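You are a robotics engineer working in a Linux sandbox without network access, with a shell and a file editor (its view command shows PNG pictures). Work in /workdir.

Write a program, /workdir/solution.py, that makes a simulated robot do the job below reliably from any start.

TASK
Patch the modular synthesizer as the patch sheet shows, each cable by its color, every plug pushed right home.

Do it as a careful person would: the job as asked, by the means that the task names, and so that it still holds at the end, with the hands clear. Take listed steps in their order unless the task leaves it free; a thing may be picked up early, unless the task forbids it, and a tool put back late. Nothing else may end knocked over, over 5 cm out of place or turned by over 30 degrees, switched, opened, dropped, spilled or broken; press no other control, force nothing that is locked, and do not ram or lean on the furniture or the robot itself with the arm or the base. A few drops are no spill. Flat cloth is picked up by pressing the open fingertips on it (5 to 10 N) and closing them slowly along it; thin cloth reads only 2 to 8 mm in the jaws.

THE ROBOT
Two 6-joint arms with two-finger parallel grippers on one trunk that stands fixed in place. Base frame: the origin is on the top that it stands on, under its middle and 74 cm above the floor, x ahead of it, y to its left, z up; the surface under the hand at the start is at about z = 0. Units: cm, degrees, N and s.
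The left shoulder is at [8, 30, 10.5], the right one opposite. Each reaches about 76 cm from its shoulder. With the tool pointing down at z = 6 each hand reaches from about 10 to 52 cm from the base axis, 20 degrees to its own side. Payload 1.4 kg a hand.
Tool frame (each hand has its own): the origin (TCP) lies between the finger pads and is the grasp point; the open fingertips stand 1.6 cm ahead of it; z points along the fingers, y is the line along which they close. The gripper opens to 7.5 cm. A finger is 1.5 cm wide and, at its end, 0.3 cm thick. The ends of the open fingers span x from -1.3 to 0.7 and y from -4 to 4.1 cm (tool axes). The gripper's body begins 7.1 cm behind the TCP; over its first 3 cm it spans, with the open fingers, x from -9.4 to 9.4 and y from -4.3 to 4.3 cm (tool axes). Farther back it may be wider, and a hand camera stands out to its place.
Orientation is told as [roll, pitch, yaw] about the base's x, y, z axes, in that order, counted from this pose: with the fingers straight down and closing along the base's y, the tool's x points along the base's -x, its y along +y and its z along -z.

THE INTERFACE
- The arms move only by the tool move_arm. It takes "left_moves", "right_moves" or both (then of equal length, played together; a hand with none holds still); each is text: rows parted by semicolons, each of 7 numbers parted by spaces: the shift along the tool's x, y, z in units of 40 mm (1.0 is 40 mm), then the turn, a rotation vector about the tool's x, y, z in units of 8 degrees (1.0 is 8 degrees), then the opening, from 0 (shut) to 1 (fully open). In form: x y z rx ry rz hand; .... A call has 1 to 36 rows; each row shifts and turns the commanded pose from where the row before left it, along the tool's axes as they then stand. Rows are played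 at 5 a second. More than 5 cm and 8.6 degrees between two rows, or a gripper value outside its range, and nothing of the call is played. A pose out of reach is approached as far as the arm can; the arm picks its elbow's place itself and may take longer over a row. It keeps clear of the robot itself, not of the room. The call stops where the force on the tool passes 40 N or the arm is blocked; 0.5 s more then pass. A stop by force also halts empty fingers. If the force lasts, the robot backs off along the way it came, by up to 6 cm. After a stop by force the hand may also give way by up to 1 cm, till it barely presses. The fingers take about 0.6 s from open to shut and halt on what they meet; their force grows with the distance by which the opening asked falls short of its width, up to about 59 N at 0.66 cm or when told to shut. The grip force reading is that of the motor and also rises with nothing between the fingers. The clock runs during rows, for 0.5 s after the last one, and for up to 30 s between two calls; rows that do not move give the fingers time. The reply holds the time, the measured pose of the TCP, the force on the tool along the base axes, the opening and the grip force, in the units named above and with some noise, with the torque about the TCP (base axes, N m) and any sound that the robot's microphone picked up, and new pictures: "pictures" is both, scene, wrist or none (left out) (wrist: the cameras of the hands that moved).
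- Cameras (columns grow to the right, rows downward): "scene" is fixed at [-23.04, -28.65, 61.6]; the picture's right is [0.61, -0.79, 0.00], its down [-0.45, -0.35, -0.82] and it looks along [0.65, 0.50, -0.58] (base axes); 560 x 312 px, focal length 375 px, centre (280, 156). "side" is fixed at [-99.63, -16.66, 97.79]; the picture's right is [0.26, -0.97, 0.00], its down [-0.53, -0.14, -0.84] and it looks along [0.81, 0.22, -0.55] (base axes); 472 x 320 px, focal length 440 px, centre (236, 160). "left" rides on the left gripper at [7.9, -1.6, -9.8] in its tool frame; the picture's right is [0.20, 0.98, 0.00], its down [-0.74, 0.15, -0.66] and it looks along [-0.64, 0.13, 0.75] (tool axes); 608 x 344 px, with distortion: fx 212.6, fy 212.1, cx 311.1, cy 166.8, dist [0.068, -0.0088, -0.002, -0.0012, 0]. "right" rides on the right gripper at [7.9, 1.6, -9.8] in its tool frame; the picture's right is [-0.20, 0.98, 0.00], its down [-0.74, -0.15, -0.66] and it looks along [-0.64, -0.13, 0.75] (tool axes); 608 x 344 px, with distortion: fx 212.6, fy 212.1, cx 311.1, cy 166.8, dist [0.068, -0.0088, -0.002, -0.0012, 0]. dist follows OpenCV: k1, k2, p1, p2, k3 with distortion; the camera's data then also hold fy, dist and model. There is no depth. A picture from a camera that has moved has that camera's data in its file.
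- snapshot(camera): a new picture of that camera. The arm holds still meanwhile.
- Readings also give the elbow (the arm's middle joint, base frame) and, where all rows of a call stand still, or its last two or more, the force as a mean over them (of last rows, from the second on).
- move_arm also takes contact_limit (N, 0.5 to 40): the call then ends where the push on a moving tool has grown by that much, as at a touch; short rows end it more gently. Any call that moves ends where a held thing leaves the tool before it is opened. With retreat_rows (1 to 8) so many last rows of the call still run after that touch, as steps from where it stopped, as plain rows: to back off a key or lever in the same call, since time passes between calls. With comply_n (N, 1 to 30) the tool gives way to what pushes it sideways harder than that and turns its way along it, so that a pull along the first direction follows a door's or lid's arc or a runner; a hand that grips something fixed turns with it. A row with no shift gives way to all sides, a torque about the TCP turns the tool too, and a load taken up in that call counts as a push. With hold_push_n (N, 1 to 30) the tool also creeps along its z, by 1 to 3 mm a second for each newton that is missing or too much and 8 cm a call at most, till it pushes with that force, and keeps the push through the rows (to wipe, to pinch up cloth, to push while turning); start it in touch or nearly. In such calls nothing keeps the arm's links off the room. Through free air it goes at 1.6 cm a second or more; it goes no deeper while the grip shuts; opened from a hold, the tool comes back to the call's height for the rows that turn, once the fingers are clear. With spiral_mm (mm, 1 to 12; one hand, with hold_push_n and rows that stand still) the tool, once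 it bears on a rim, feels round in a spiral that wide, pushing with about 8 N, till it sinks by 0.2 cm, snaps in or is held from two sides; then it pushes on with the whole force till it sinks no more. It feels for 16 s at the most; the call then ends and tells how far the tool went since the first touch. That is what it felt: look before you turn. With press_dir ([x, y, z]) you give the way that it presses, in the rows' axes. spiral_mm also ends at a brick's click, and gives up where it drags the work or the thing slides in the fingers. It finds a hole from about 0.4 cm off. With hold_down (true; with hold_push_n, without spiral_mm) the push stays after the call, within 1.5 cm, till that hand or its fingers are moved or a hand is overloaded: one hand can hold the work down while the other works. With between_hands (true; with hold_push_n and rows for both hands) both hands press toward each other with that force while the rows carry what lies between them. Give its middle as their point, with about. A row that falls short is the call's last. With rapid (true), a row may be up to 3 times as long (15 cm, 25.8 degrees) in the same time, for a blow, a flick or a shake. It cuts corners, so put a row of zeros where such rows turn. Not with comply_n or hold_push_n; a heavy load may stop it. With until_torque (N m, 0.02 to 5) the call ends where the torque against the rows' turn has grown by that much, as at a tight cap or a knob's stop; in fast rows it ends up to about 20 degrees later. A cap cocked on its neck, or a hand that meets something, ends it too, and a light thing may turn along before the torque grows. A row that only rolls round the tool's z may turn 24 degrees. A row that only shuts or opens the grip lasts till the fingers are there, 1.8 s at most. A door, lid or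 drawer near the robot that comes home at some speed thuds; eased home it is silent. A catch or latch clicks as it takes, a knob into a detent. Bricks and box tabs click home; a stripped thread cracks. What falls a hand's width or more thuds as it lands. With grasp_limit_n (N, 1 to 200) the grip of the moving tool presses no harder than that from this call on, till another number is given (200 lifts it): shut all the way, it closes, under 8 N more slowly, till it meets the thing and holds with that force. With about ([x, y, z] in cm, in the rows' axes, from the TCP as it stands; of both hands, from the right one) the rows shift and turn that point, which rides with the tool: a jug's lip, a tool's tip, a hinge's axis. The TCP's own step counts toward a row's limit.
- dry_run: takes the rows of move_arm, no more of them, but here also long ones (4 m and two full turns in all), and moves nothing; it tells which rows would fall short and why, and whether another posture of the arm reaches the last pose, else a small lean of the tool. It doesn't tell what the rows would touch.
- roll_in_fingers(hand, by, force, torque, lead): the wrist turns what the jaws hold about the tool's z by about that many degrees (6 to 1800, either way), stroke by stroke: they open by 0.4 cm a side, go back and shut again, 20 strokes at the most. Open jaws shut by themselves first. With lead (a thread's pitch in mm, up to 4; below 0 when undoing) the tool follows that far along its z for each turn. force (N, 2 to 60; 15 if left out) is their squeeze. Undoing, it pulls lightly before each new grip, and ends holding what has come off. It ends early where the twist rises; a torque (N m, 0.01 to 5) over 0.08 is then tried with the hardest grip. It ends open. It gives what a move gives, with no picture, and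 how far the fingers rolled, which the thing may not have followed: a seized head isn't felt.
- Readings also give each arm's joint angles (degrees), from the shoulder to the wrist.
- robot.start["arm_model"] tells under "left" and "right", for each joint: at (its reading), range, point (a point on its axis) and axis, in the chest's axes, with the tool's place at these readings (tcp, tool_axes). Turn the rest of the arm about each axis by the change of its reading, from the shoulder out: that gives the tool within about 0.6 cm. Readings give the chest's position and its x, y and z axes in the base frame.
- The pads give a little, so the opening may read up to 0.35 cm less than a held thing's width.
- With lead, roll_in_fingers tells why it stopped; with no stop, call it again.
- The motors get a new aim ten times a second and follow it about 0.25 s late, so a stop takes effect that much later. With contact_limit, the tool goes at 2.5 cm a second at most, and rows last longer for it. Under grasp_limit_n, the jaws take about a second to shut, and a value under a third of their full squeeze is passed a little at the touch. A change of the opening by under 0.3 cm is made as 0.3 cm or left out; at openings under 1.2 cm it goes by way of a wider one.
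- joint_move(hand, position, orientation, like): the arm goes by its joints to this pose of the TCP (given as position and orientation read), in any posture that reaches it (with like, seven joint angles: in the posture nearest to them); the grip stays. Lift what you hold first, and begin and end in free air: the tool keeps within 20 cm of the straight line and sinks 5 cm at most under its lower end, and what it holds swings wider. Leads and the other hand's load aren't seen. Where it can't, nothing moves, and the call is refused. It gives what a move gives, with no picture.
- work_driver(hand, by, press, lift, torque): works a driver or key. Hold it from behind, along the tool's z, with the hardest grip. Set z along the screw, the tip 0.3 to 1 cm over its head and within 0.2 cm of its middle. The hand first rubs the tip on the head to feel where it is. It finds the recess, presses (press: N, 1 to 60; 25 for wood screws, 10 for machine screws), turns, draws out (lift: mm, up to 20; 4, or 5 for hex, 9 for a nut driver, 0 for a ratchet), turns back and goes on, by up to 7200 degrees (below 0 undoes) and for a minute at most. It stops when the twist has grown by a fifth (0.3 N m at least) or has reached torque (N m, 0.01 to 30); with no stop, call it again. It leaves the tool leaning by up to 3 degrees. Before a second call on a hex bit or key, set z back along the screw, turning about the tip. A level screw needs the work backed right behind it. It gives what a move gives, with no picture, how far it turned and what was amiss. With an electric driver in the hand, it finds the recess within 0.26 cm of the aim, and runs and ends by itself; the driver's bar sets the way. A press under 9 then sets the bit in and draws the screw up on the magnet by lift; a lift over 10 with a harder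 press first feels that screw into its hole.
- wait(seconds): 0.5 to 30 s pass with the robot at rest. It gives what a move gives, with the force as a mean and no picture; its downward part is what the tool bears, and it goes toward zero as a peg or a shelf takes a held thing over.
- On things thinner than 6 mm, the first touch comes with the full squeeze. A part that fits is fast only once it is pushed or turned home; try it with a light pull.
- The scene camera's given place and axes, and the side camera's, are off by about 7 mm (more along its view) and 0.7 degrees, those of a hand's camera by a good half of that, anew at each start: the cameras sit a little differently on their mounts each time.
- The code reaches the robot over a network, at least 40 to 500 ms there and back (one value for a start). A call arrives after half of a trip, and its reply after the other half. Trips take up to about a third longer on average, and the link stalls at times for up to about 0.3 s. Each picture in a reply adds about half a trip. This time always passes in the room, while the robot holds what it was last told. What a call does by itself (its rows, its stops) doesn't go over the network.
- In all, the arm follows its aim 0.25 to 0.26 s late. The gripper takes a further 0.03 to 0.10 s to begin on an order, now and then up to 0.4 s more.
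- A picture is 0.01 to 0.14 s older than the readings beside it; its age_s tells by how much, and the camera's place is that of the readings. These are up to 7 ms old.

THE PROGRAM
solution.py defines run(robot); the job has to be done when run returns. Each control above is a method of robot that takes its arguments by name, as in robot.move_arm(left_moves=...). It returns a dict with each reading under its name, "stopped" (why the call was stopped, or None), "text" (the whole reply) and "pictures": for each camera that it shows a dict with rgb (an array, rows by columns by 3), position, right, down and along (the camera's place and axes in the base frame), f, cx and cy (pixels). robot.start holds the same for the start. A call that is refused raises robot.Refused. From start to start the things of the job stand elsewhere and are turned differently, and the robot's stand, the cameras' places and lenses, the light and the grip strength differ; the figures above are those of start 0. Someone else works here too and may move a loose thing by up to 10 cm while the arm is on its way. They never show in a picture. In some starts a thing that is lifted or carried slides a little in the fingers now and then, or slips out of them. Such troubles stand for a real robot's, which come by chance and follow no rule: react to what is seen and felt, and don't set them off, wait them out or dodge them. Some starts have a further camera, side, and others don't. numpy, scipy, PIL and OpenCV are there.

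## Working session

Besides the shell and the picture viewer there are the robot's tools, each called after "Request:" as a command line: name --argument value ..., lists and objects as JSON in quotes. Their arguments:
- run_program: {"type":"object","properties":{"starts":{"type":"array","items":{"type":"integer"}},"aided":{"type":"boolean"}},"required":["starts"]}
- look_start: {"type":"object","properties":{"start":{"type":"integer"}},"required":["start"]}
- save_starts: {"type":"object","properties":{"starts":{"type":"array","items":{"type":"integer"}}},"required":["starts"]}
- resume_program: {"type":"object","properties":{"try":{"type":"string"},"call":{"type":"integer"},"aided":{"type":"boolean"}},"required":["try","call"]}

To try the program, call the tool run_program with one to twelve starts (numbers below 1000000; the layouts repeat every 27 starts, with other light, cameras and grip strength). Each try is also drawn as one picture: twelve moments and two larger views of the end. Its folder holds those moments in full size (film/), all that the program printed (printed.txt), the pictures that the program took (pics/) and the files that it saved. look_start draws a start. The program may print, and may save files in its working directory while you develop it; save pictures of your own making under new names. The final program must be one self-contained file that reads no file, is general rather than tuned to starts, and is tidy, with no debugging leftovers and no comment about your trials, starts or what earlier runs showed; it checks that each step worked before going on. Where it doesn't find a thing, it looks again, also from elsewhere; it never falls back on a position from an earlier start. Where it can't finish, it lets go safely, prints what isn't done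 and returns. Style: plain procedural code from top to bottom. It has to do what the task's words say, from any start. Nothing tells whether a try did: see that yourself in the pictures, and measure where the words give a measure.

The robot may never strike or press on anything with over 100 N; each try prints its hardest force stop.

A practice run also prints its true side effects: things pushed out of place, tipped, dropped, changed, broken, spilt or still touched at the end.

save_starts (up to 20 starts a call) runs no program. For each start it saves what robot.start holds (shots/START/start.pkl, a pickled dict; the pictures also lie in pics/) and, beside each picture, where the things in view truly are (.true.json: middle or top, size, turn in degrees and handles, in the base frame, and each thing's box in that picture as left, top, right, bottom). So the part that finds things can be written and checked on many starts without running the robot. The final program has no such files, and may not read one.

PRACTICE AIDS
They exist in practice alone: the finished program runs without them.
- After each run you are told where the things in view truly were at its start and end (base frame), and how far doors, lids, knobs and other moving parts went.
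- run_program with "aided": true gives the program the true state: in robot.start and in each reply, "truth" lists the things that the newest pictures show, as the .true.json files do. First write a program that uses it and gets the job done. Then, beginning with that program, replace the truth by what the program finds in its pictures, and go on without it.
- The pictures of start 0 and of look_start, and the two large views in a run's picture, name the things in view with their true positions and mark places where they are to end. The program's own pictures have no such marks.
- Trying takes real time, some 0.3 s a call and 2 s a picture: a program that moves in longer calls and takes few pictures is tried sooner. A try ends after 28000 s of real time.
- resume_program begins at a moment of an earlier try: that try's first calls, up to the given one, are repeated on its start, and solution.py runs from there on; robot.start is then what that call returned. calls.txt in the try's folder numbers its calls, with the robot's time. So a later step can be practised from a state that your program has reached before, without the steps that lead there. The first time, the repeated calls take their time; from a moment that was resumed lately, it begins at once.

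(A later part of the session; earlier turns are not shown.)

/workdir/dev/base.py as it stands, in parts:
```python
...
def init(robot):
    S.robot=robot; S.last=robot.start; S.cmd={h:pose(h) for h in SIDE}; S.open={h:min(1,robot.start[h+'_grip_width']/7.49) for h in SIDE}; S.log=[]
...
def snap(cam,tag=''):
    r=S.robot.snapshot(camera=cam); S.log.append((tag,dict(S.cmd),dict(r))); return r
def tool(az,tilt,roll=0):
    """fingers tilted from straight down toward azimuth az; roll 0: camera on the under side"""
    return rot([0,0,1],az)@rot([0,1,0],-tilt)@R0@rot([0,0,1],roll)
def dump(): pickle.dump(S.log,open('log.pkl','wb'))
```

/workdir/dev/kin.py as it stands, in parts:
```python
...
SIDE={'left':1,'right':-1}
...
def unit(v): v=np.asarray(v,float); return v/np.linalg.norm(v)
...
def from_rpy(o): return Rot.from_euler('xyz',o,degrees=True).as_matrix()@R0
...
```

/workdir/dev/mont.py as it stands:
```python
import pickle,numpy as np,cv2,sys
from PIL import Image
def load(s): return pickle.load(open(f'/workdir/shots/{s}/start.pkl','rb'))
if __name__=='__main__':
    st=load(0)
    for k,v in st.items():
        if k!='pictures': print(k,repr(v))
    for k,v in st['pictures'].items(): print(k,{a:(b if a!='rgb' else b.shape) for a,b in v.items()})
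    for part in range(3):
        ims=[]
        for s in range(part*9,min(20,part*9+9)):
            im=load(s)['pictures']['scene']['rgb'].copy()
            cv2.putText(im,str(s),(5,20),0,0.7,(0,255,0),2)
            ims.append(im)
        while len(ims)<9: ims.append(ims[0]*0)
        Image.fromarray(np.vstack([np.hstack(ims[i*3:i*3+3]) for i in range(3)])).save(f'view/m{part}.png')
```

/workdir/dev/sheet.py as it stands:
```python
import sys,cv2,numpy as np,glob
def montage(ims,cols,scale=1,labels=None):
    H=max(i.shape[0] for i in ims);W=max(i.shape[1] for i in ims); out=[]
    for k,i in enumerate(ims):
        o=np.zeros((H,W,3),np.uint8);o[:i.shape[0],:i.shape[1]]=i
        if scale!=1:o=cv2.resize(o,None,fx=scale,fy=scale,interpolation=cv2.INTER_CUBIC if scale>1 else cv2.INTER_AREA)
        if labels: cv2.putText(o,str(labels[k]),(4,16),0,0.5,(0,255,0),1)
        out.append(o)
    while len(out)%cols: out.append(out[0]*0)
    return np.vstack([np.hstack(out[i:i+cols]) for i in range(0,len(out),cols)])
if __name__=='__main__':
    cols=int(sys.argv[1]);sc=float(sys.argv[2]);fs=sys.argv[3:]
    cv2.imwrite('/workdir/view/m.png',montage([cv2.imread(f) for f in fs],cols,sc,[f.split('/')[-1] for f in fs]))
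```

View /workdir/view/m.png

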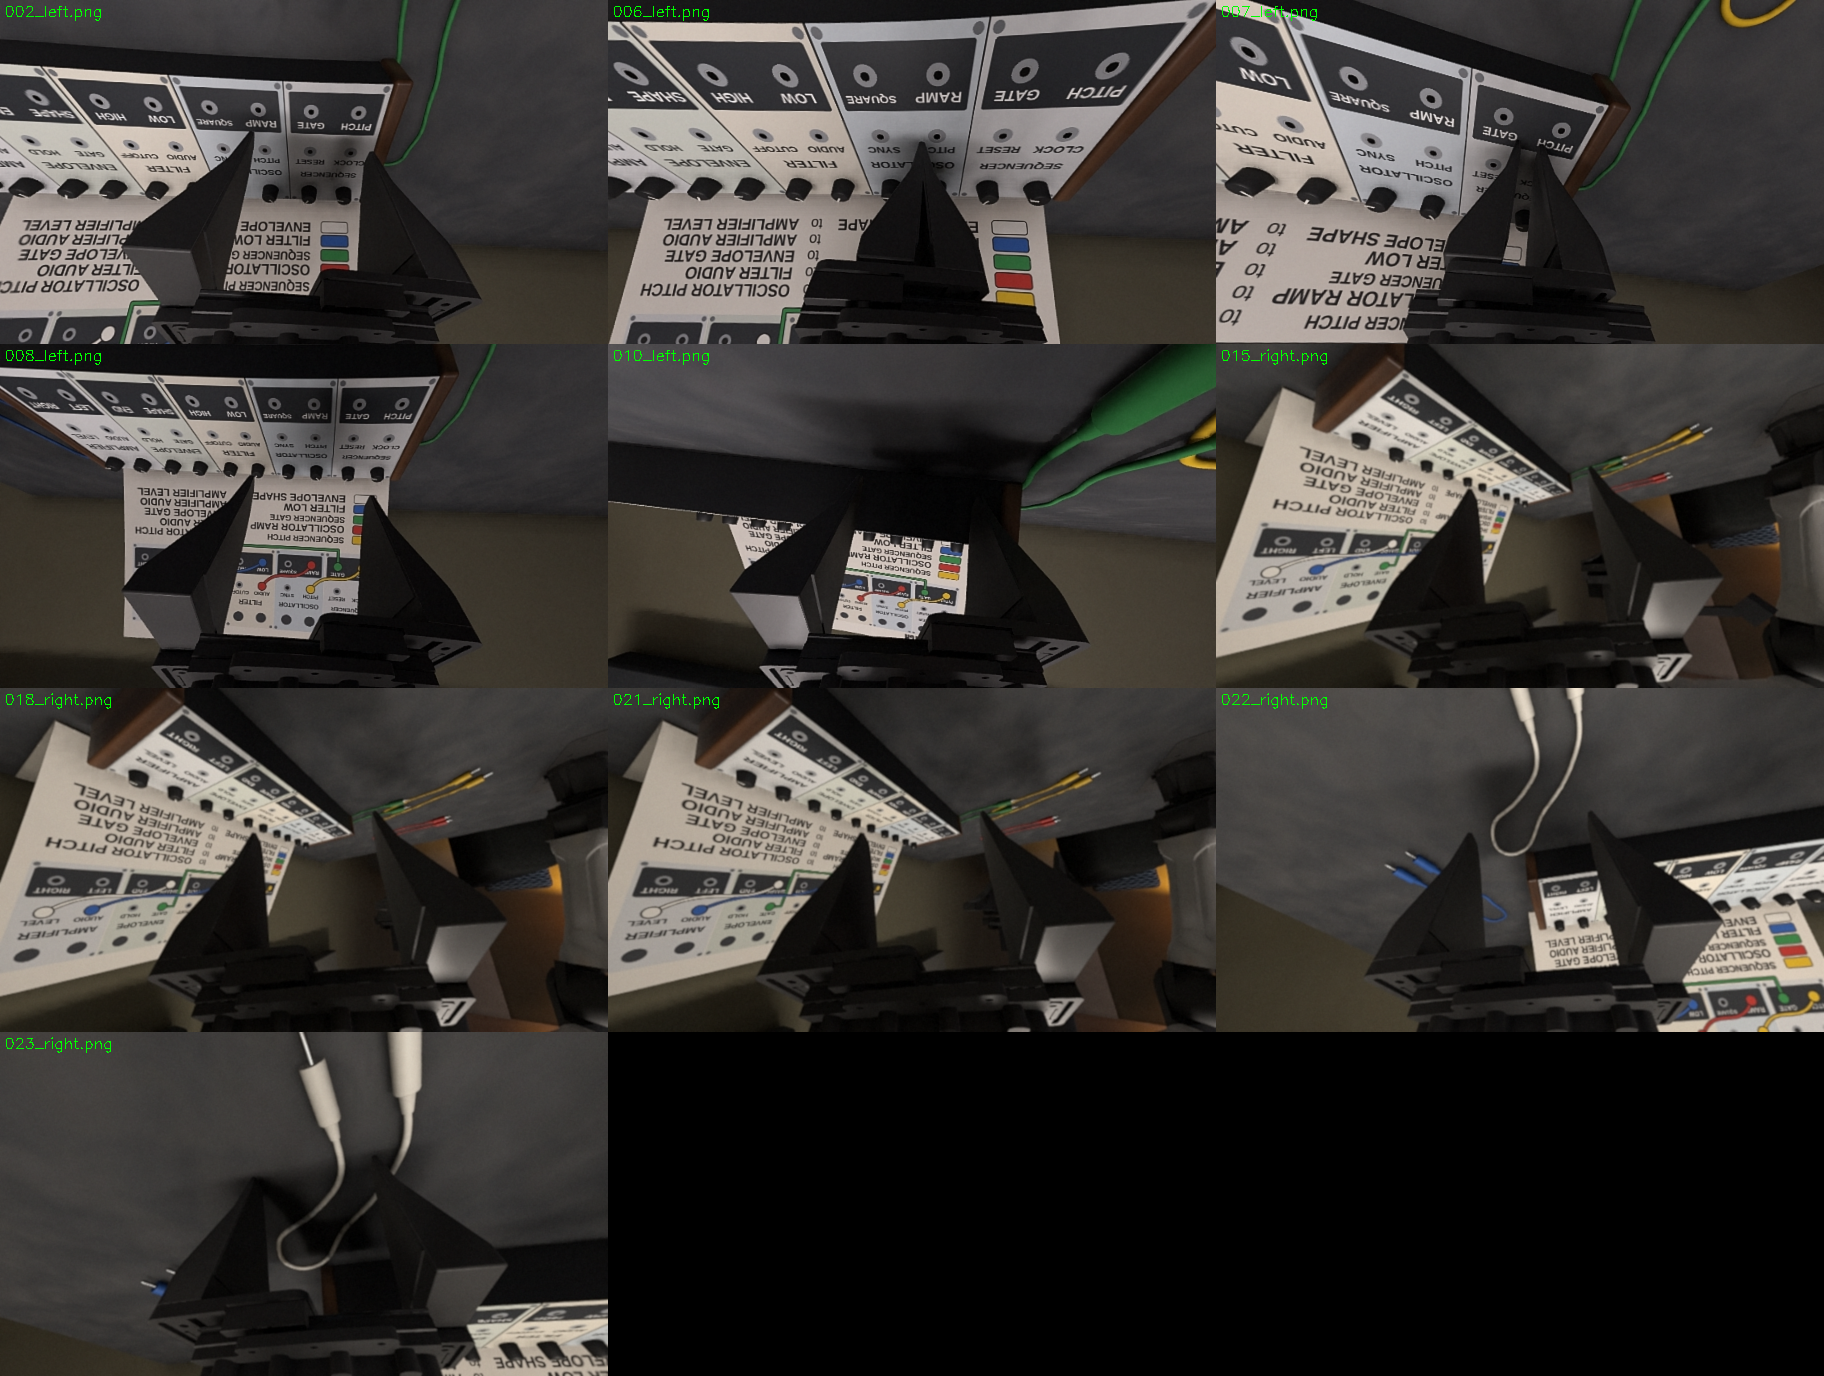

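View /workdir/runs/003_start5/film.png

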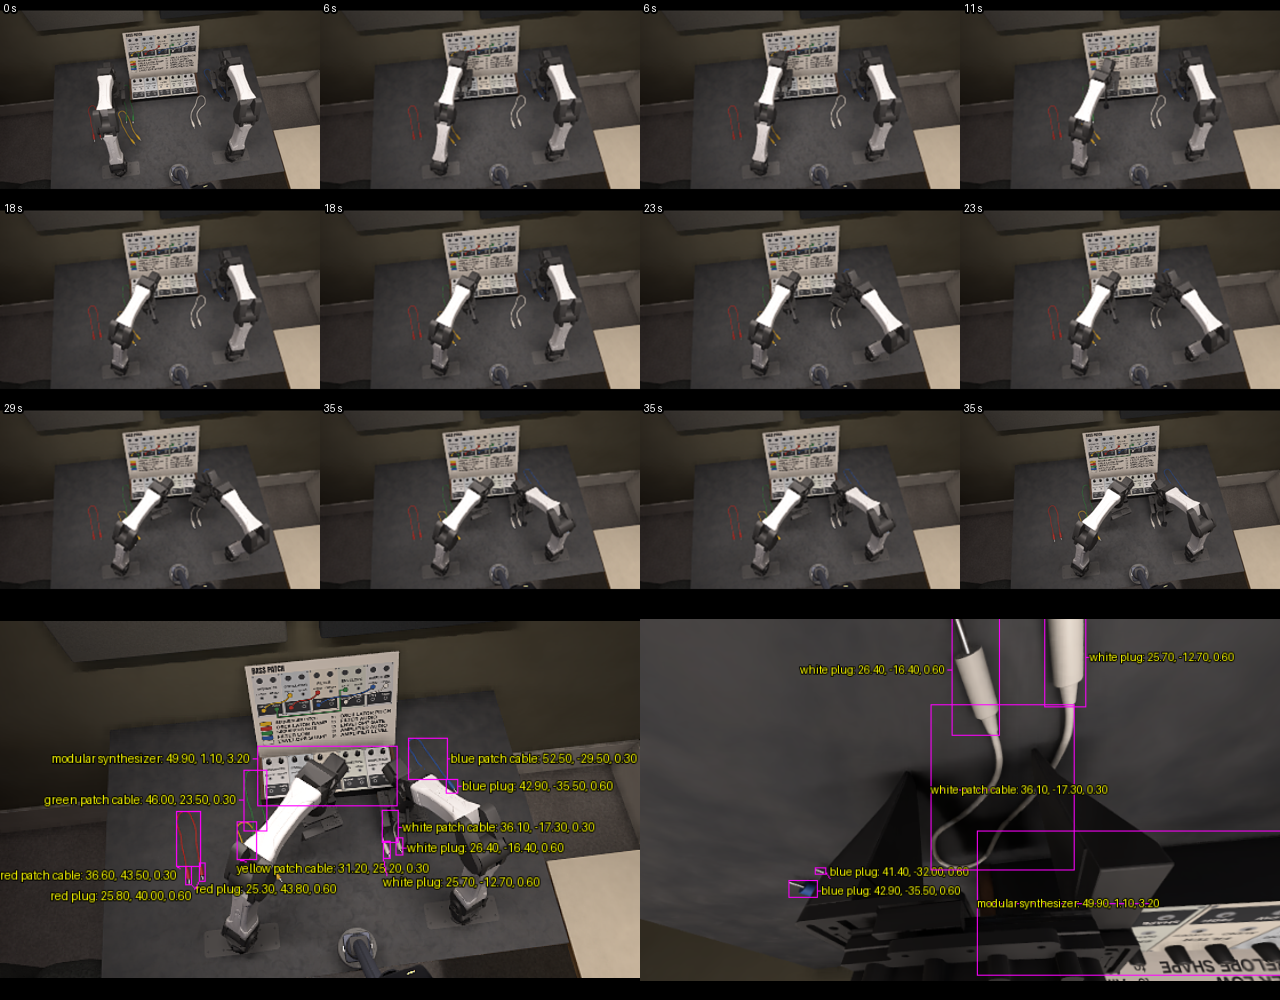

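```bash
cd /workdir; ls runs/003_start5/film; cat > dev/z1.py <<'E'
import numpy as np,cv2
from mont import load
from sheet import montage
from kin import *
def proj(c,P):
    d=np.atleast_2d(P)-c['position']; x,y,z=d@c['right'],d@c['down'],d@c['along']
    return np.c_[c['cx']+c['f']*x/z,c['cy']+c['f']*y/z],z
best=[]
for s in range(40):
    st=load(s)
    for cam in('scene','side'):
      c=st['pictures'].get(cam)
      if c is None: continue
      for h in SIDE:
        p=np.array(st[h+'_position']);R=from_rpy(st[h+'_orientation']); m=p+R@[0,0,-8]
        (u,),(z,)=proj(c,m); H,W=c['rgb'].shape[:2]; k=c['f']/z
        v=unit(m-c['position'])@R
        if z>0 and 14*k<u[0]<W-14*k and 10*k<u[1]<H-10*k: best.append((abs(v[1]),abs(v[0]),k,s,cam,h,u,p,R))
ims=[];lab=[]
for key in(0,1):
  for b in sorted(best,key=lambda b:-b[key]**6*b[2])[:3]:
    _,_,k,s,cam,h,u,p,R=b; c=load(s)['pictures'][cam]; sc=20/k
    M=np.array([[sc,0,300-u[0]*sc],[0,sc,280-u[1]*sc]])
    im=cv2.warpAffine(((c['rgb'][...,::-1]/255.)**0.5*255).astype(np.uint8),M,(600,560),flags=cv2.INTER_CUBIC)
    for a in range(-10,11,5):
      for z in range(-15,3,5):
        q=proj(c,p+R@([a,0,z] if key==0 else [-4.4,a,z]))[0][0]; cv2.circle(im,tuple((M@[*q,1]).astype(int)),2,(0,0,255) if a or z else (0,255,0),-1)
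    ims.append(im);lab.append((s,cam,h,round(b[key],2)))
cv2.imwrite('/workdir/view/m.png',montage(ims,3,1,lab))
E
cd dev; python3 z1.py
```

```text
00_0s.png
01_6s.png
02_6s.png
03_11s.png
04_18s.png
05_18s.png
06_23s.png
07_23s.png
08_29s.png
09_35s.png
10_35s.png
11_35s.png
```

View /workdir/view/m.png

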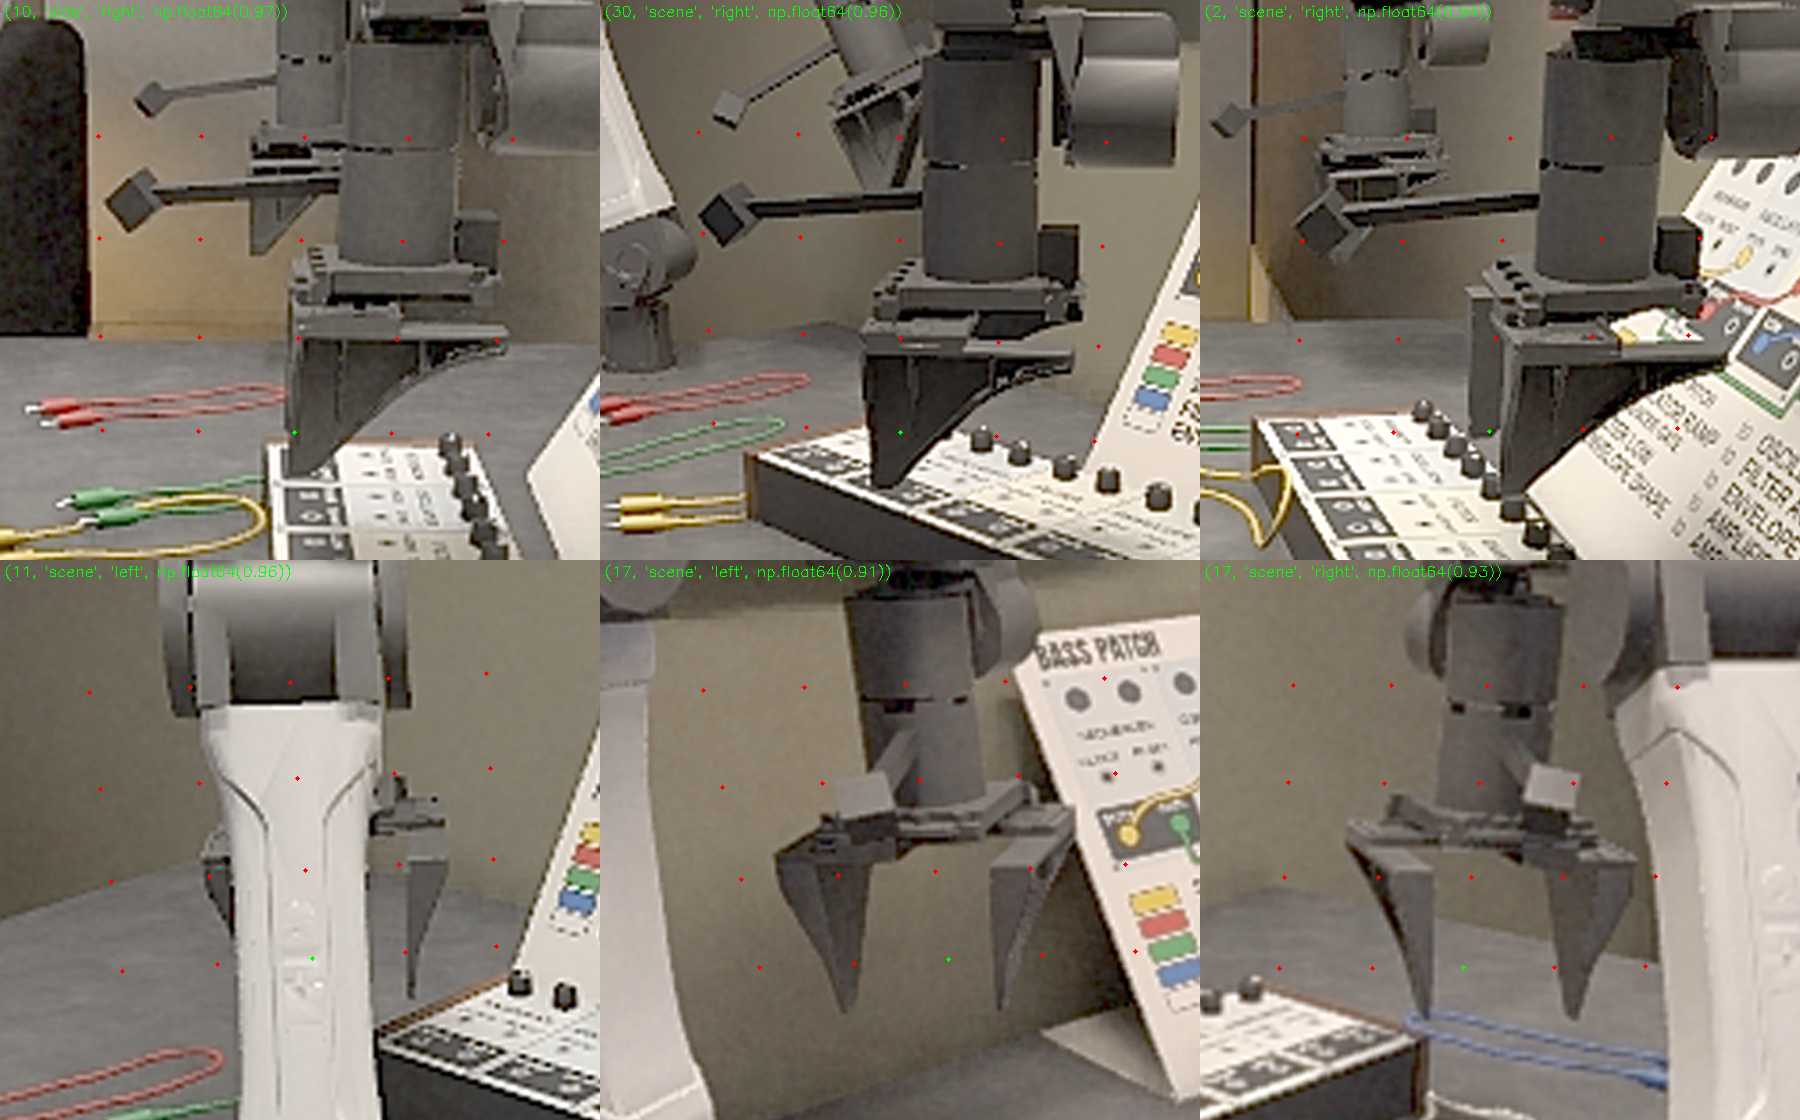

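```bash
cd /workdir
cat > dev/e2.py <<'E'
def run(robot):
    init(robot)
    L,Rt='left','right'
    go(L,[38,20,20],tool(-10,15),tag='up')
    go(L,[47,6,15],tool(-20,20),pictures='wrist',tag='syn1',op=0.16)
    go(L,[47,6,15],tool(-20,20),tag='same')
    go(L,[49,1,12],tool(-10,22),pictures='wrist',tag='syn2')
    go(L,[52,8,11],tool(-10,25),pictures='wrist',tag='syn3')
    go(L,[46,0,17],tool(-20,20),pictures='wrist',tag='syn4')
    go(L,[42,4,24],tool(-10,30),pictures='wrist',tag='sheet',op=1)
    go(L,[45,4,32],tool(-10,35),pictures='wrist',tag='sheet',op=0.16)
    go(L,[42,4,22],tool(-10,60),pictures='wrist',tag='sheet')
    go(L,[46,8,13],tool(-10,60),pictures='wrist',tag='low')
    go(L,[46,8,10],tool(-10,60),pictures='wrist',tag='low')
    go(L,[40,15,20],tool(-20,20),tag='back')
    go(L,[44,20,14],tool(-70,10),tag='side',j=True,pictures='wrist')
    go(Rt,[36,-25,20],tool(10,15),tag='r up',op=0.16)
    go(Rt,[47,-5,15],tool(20,20),pictures='wrist',tag='syn1')
    go(Rt,[50,-3,12],tool(10,22),pictures='wrist',tag='syn2')
    go(Rt,[46,-4,11],tool(10,60),pictures='both',tag='low')
    snap('left','obs')
    go(Rt,[38,-15,16],tool(20,10),tag='back')
    go(Rt,[44,-20,12],tool(70,10),tag='side',j=True,pictures='wrist')
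    go(Rt,[27,-16,10],tool(20,-10),tag='plugs',j=True,pictures='wrist',op=0.45)
    go(Rt,[26.5,-16.4,5],tool(10,-28),tag='plugs',j=True,pictures='wrist')
    dump()
E
cat > dev/chk.py <<'E'
import sys,re
src=open('/workdir/solution.py').read(); g={}; exec(src,g)
def go(h,p,R,**k):
    q=g['ik'](h,g['np'].array(p,float),R); print(k.get('tag'),None if q is None else q.round(0),round(g['margin'](q)))
g.update(go=go,init=lambda r:0,snap=lambda *a:0,dump=lambda:0); g['run'](None)
E
cat dev/base.py dev/e2.py > solution.py; python3 dev/chk.py
```

```text
up [-17.  12.  73.  80.  -2.  -7.] 8
syn1 [-31.  43.  39.  78.  -4. -10.] 10
same [-31.  43.  39.  78.  -4. -10.] 10
syn2 None -99
syn3 [-27.  44.  48.  64.  -7. -15.] 24
syn4 None -99
sheet [-39.  33.  35.  85. -14. -25.] 3
sheet None -99
sheet [-45.   1.  99.  25. -30. -19.] 58
low [-35.   5. 117.   1. -22. -13.] 58
low [-35.   7. 122.  -6. -22. -13.] 53
back [-24.  16.  69.  75.  -1.  -4.] 13
side [-16.  29.  64.  81.   8.  53.] 7
r up [ 9.  5. 81. 79. -0. -1.] 9
syn1 [32. 46. 34. 81.  4. 11.] 7
syn2 None -99
low [ 40.  11. 114.  -1.  26.  16.] 61
back [25. 19. 73. 78.  1.  5.] 10
side [ 16.  28.  70.  76.  -8. -53.] 12
plugs [31. 14. 97. 79. -2. 10.] 9
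plugs [26. 31. 94. 82. -7. 14.] 6
```

```bash
cd /workdir; sed -i 's/\[49,1,12\],tool(-10,22)/[49,1,12],tool(-15,28)/; s/\[46,0,17\],tool(-20,20)/[43,2,17],tool(-25,20)/; s/\[45,4,32\],tool(-10,35)/[43,6,32],tool(-15,45)/; s/\[50,-3,12\],tool(10,22)/[50,-3,12],tool(15,27)/' dev/e2.py; cat dev/base.py dev/e2.py > solution.py; python3 dev/chk.py | grep -e None -e '] -'
```

```text
(no output)
```

Request:
run_program --starts '[5]'

```text
start 5: the program ran to its end; ended at 44 s after 22 calls; force stops 0; side effects: none; picture: runs/004_start5/film.png
truly, at the start (base frame, cm): yellow patch cable middle [31.2, 25.2, 0.3]; yellow plug middle [20.1, 22.3, 0.6], turned -58.0 degrees; yellow plug middle [22.1, 19.1, 0.6], turned -58.0 degrees; red patch cable middle [36.6, 43.5, 0.3]; red plug middle [25.3, 43.8, 0.6], turned -82.0 degrees; red plug middle [25.8, 40.0, 0.6], turned -82.0 degrees; green patch cable middle [46.0, 23.5, 0.3]; green plug middle [33.6, 24.9, 0.6], turned -95.0 degrees; green plug middle [33.3, 21.1, 0.6], turned -95.0 degrees; blue patch cable middle [52.5, -29.5, 0.3]; blue plug middle [41.4, -32.0, 0.6], turned -67.0 degrees; blue plug middle [42.9, -35.5, 0.6], turned -67.0 degrees; white patch cable middle [36.1, -17.3, 0.3]; white plug middle [25.7, -12.7, 0.6], turned -80.0 degrees; white plug middle [26.4, -16.4, 0.6], turned -80.0 degrees; modular synthesizer middle [49.9, 1.1, 3.2], turned -91.0 degrees
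truly, at the end (base frame, cm): yellow patch cable middle [31.2, 25.2, 0.3]; yellow plug middle [20.1, 22.3, 0.6], turned -58.0 degrees; yellow plug middle [22.1, 19.1, 0.6], turned -58.0 degrees; red patch cable middle [36.6, 43.5, 0.3]; red plug middle [25.3, 43.8, 0.6], turned -82.0 degrees; red plug middle [25.8, 40.0, 0.6], turned -82.0 degrees; green patch cable middle [46.0, 23.5, 0.3]; green plug middle [33.3, 21.1, 0.6], turned -95.0 degrees; blue patch cable middle [52.5, -29.5, 0.3]; blue plug middle [41.4, -32.0, 0.6], turned -67.0 degrees; blue plug middle [42.9, -35.5, 0.6], turned -67.0 degrees; white patch cable middle [36.1, -17.3, 0.3]; white plug middle [25.7, -12.7, 0.6], turned -80.0 degrees; white plug middle [26.4, -16.4, 0.6], turned -80.0 degrees; modular synthesizer middle [49.9, 1.1, 3.2], turned -91.0 degrees; patch sheet middle [66.4, 0.0, 13.3], turned -90.0 degrees
up left t 1.9 err [ 0.39 -0.23 -1.22] [-0.5  1.5 -1. ] p [38.39 19.77 18.78] F [0.5, 0.0, -1.7] w 7.5 0.1  1.2s
syn1 left t 4.1 err [ 0.37 -0.28  0.4 ] [-1.3 -1.2 -0.9] p [47.37  5.72 15.4 ] F [-4.7, 2.2, -3.8] w 1.2 0.0  1.9s
same left t 5.3 err [ 0.06 -0.09  0.32] [-0.9 -0.4 -0.8] p [47.06  5.91 15.32] F [-5.2, 4.2, -3.2] w 1.2 0.1  0.7s
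syn2 left t 6.7 err [-0.55  0.37  0.1 ] [ 0.3  1.8 -1.6] p [48.45  1.37 12.1 ] F [2.1, -0.8, 0.9] w 1.2 0.1  1.5s
syn3 left t 8.5 err [ 0.    0.08 -0.13] [ 0.3 -0.3  1.4] p [52.    8.08 10.87] F [-2.7, 2.3, -1.1] w 1.2 0.1  1.4s
syn4 left t 10.4 err [ 0.72 -0.31 -0.85] [-0.1 -0.9  1.2] p [43.72  1.69 16.15] F [-1.3, 2.1, -0.7] w 1.2 0.0  1.5s
sheet left t 12.3 err [ 1.2  -0.99 -1.16] [-0.9 -0.4 -1.4] p [43.2   3.01 22.84] F [-1.0, 1.2, -4.1] w 7.47 0.2  1.7s
sheet left t 14.0 err [-0.38 -0.62 -1.55] [ 0.6  3.2 -0. ] p [42.62  5.38 30.45] F [-0.8, 0.6, -2.8] w 1.23 0.0  1.4s
sheet left t 16.2 err [ 0.13 -0.09 -1.06] [ 2.   2.3 -1. ] p [42.13  3.91 20.94] F [2.7, -3.2, 2.5] w 1.23 0.1  1.6s
low left t 18.2 err [-0.29  0.19  0.89] [-0.3 -0.1  1.2] p [45.71  8.19 13.89] F [0.0, -0.7, 2.2] w 1.23 0.0  1.5s
low left t 19.6 err [-0.16 -0.03  0.82] [-0.3 -0.1  0.7] p [45.84  7.97 10.82] F [-0.4, -1.5, 1.4] w 1.23 0.2  1.2s
back left t 22.0 err [ 0.34 -0.15  0.43] [-0.4 -2.6  1.2] p [40.34 14.85 20.43] F [-5.1, 2.0, -3.7] w 1.23 0.1  1.4s
side left t 24.6 err [-0.01  0.04  0.3 ] [ 0.7 -1.2  2. ] p [43.99 20.04 14.3 ] F [-5.3, 0.5, -2.6] w 1.23 0.1  2.0s
r up right t 26.4 err [ 0.04  0.12 -0.21] [ 1.   1.4 -1.1] p [ 36.04 -24.88  19.79] F [2.4, -0.1, 2.5] w 1.18 0.1  1.0s
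syn1 right t 29.2 err [0.31 0.13 0.91] [ 1.9 -1.6  1. ] p [47.31 -4.87 15.91] F [-5.1, -3.9, -3.0] w 1.18 0.2  2.0s
syn2 right t 30.6 err [-0.75 -0.54  1.13] [-0.   1.   1.2] p [49.25 -3.54 13.13] F [1.1, 0.3, 2.1] w 1.18 0.1  1.1s
low right t 32.8 err [-0.39 -0.2  -1.74] [-2.   4.2  0.8] p [45.61 -4.2   9.26] F [3.3, 2.3, 0.5] w 1.18 0.0  1.8s
back right t 36.2 err [0.58 0.29 0.23] [ 0.4 -3.2 -1.1] p [ 38.58 -14.71  16.23] F [-3.5, -1.3, -2.8] w 1.18 0.0  1.5s
side right t 38.8 err [-0.9  -0.22  0.24] [-1.   0.9 -1.8] p [ 43.1  -20.22  12.24] F [-5.4, -1.3, -2.5] w 1.18 0.1  2.0s
plugs right t 41.8 err [ 0.75  0.27 -0.52] [1.6 0.3 1.4] p [ 27.75 -15.73   9.48] F [4.3, 1.3, 0.2] w 3.38 0.2  2.1s
plugs right t 43.6 err [ 0.1  -0.23 -0.18] [ 0.1 -1.6  2. ] p [ 26.6  -16.63   4.82] F [-3.5, -1.9, -1.3] w 3.38 0.1  1.4s
```

```bash
cd /workdir; python3 dev/sheet.py 3 1 $(ls runs/004_start5/pics/*.png | grep -v 000_)
```

```text
(no output)
```

View /workdir/view/m.png

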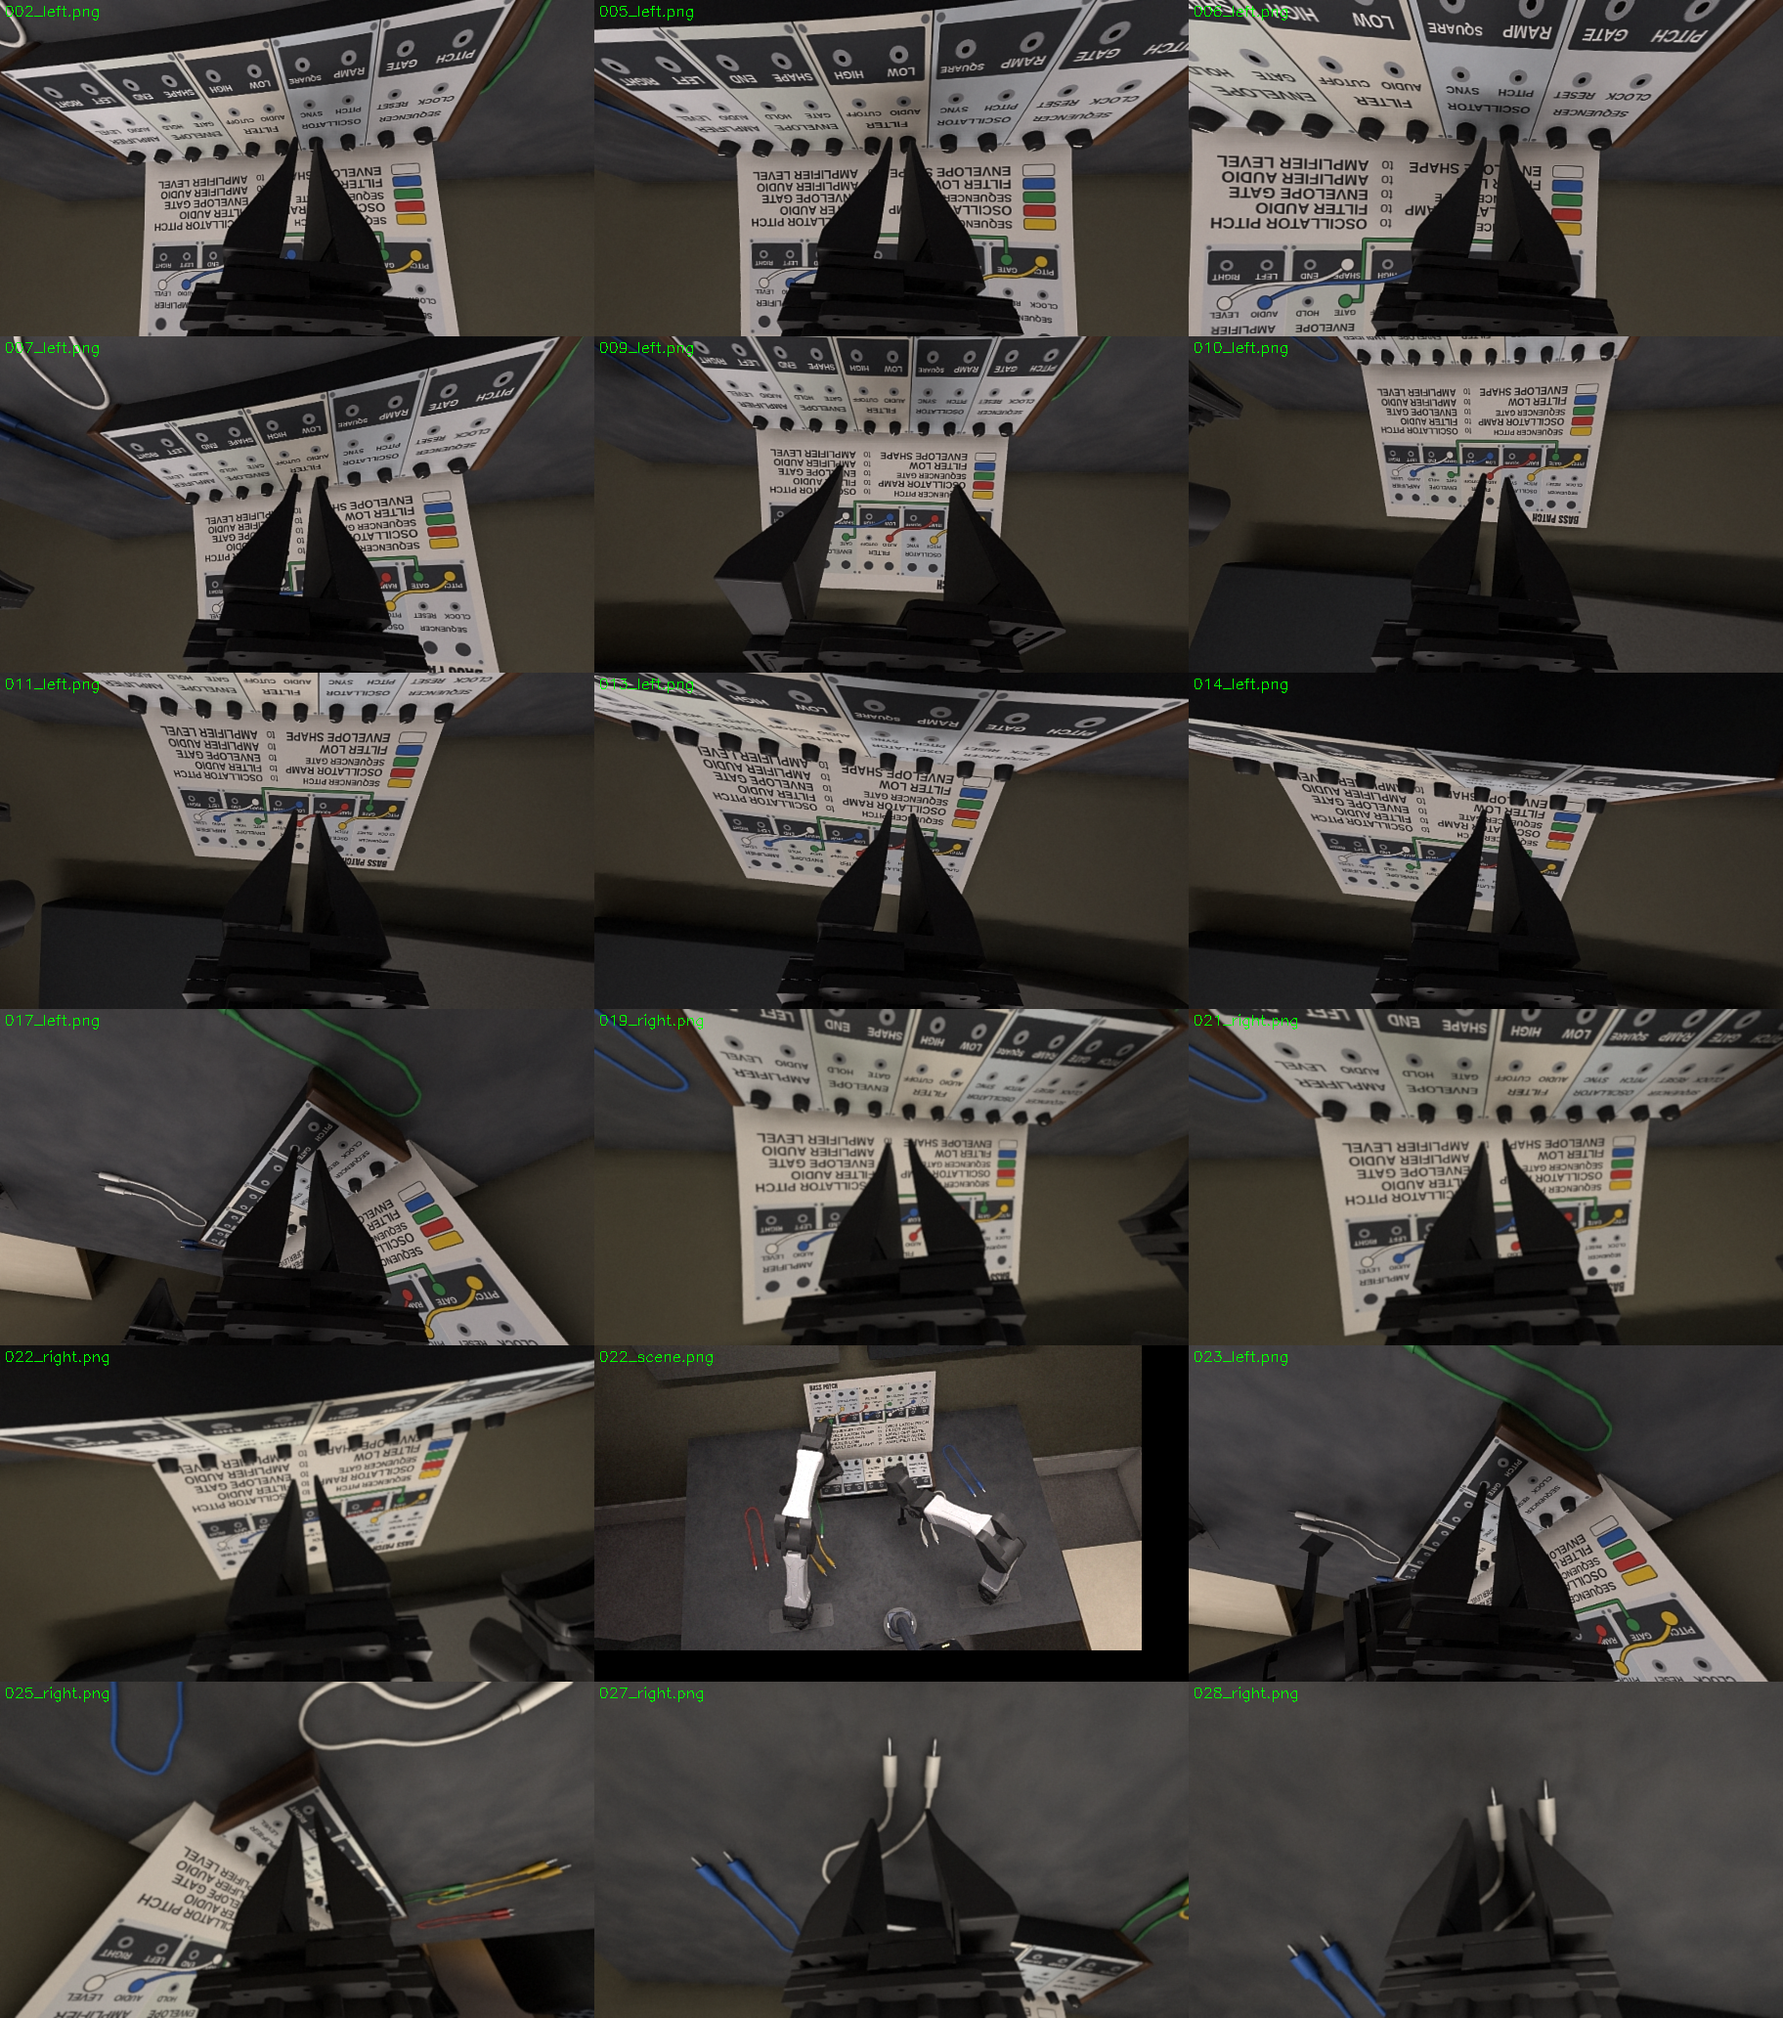

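```bash
cd /workdir; cat > dev/geo.py <<'E'
import pickle,numpy as np,cv2
from scipy.optimize import least_squares
from scipy import ndimage as ndi
from kin import *
log=pickle.load(open('/workdir/runs/004_start5/log.pkl','rb'))
pics=[(t,h,c) for t,_,r in log for h,c in r.get('pictures',{}).items()]
def KD(c): return np.array([[c['f'],0,c['cx']],[0,c.get('fy',c['f']),c['cy']],[0,0,1]]),np.array(c.get('dist',np.zeros(5)),float)
def CR(c): return np.c_[c['right'],c['down'],c['along']]
def proj(c,P,p=None,R=None):
    p=c['position'] if p is None else p; R=CR(c) if R is None else R
    K,D=KD(c); return cv2.projectPoints(((P-p)@R).reshape(-1,3),np.zeros(3),np.zeros(3),K,D)[0][:,0]
s=1824/1806
def M(pts,ox,oy): return {k:np.array([x*s-ox,y*s-oy]) for k,(x,y) in pts.items()}
obs={0:M({(0,0):(468,38),(0,1):(411,49),(0,2):(353,58),(0,3):(306,66),(0,4):(257,72),(0,5):(218,78),(0,6):(173,83),(0,7):(140,86),(0,8):(99,88),(0,9):(68,89),(1,0):(446,90),(1,1):(399,96),(1,2):(352,102),(1,3):(313,106),(1,4):(270,111),(1,5):(237,115)},0,0),
1:M({(0,1):(1147,17),(0,2):(1045,42),(0,3):(985,47),(0,4):(911,54),(0,5):(864,58),(0,6):(800,62),(0,7):(757,64),(1,0):(1139,86),(1,1):(1077,92),(1,2):(1019,97),(1,3):(967,100),(1,4):(912,103),(1,5):(868,105),(1,6):(820,107),(1,7):(779,108)},608,0),
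}
obs[1].pop((0,1));
for i in obs:
    g=cv2.GaussianBlur(pics[i][2]['rgb'].mean(2),(0,0),0.8)
    for k,u in obs[i].items():
        x,y=np.round(u).astype(int); w=g[y-4:y+5,x-4:x+5]; yy,xx=np.unravel_index(w.argmin(),w.shape); x+=xx-4;y+=yy-4
        w=g[y-3:y+4,x-3:x+4]; m=np.clip(np.median(w)*0.5+w.min()*.5-w,0,None); cy,cx=ndi.center_of_mass(m); obs[i][k]=np.array([x+cx-3,y+cy-3])
a=np.radians(-91); U=np.array([np.cos(a),np.sin(a),0]);V=np.array([-U[1],U[0],0]); O=np.array([49.9,1.1,4.6])
def jack(k,x): return O+U*((k[1]//2-2)*7.62+(k[1]%2*2-1)*x[0])+V*(-4.5+k[0]*x[1])
def res(x):
    out=[]
    for n,i in enumerate(obs):
        c=pics[i][2]; d=x[2+6*n:8+6*n]
        P=np.array([jack(k,x) for k in obs[i]]); out.append((proj(c,P,c['position']+d[:3],Rot.from_rotvec(d[3:]).as_matrix()@CR(c))-np.array(list(obs[i].values()))).ravel())
    return np.concatenate(out)
r=least_squares(res,np.r_[1.7,4,np.zeros(12)],loss='soft_l1',f_scale=0.3); print(r.x.round(3),np.abs(r.fun).round(1))
ims=[]
for n,i in enumerate(obs):
    c=pics[i][2]; d=r.x[2+6*n:8+6*n]; print(np.degrees(d[3:]))
    uu,vv=np.meshgrid(np.arange(-22,22,0.025),np.arange(8,-8,-0.025))
    q=proj(c,O+uu.reshape(-1,1)*U+vv.reshape(-1,1)*V,c['position']+d[:3],Rot.from_rotvec(d[3:]).as_matrix()@CR(c)).astype(np.float32).reshape(*uu.shape,2)
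    ims.append(cv2.remap(c['rgb'][...,::-1],q[...,0],q[...,1],cv2.INTER_CUBIC))
cv2.imwrite('/workdir/view/m.png',np.vstack(ims))
E
cd dev; python3 geo.py
```

```text
[ 1.767  3.586  1.846  1.868 -0.033  0.047  0.232 -0.036  2.189  1.62
  1.866  0.052  0.285 -0.042] [ 0.1  0.   0.1  0.1  1.4  0.3  0.   0.1  0.2  0.   2.4  0.2  3.7  0.2
  4.2  1.1  0.8  2.2  0.4  3.6  3.8  0.   2.4  0.   0.1  0.   0.1  0.2
  1.3  0.3  0.3  0.5  7.4  0.1 15.4  0.6  2.2  0.1  6.4  3.4  0.8  1.6
  4.   1.8  0.1  0.   0.5  0.2  0.2  0.1  1.4  0.   1.7  0.1  4.1  0.
  5.2  0.   8.6  0. ]
[ 2.68233711 13.3074704  -2.07824361]
[ 2.95831529 16.35534482 -2.3890867 ]
```

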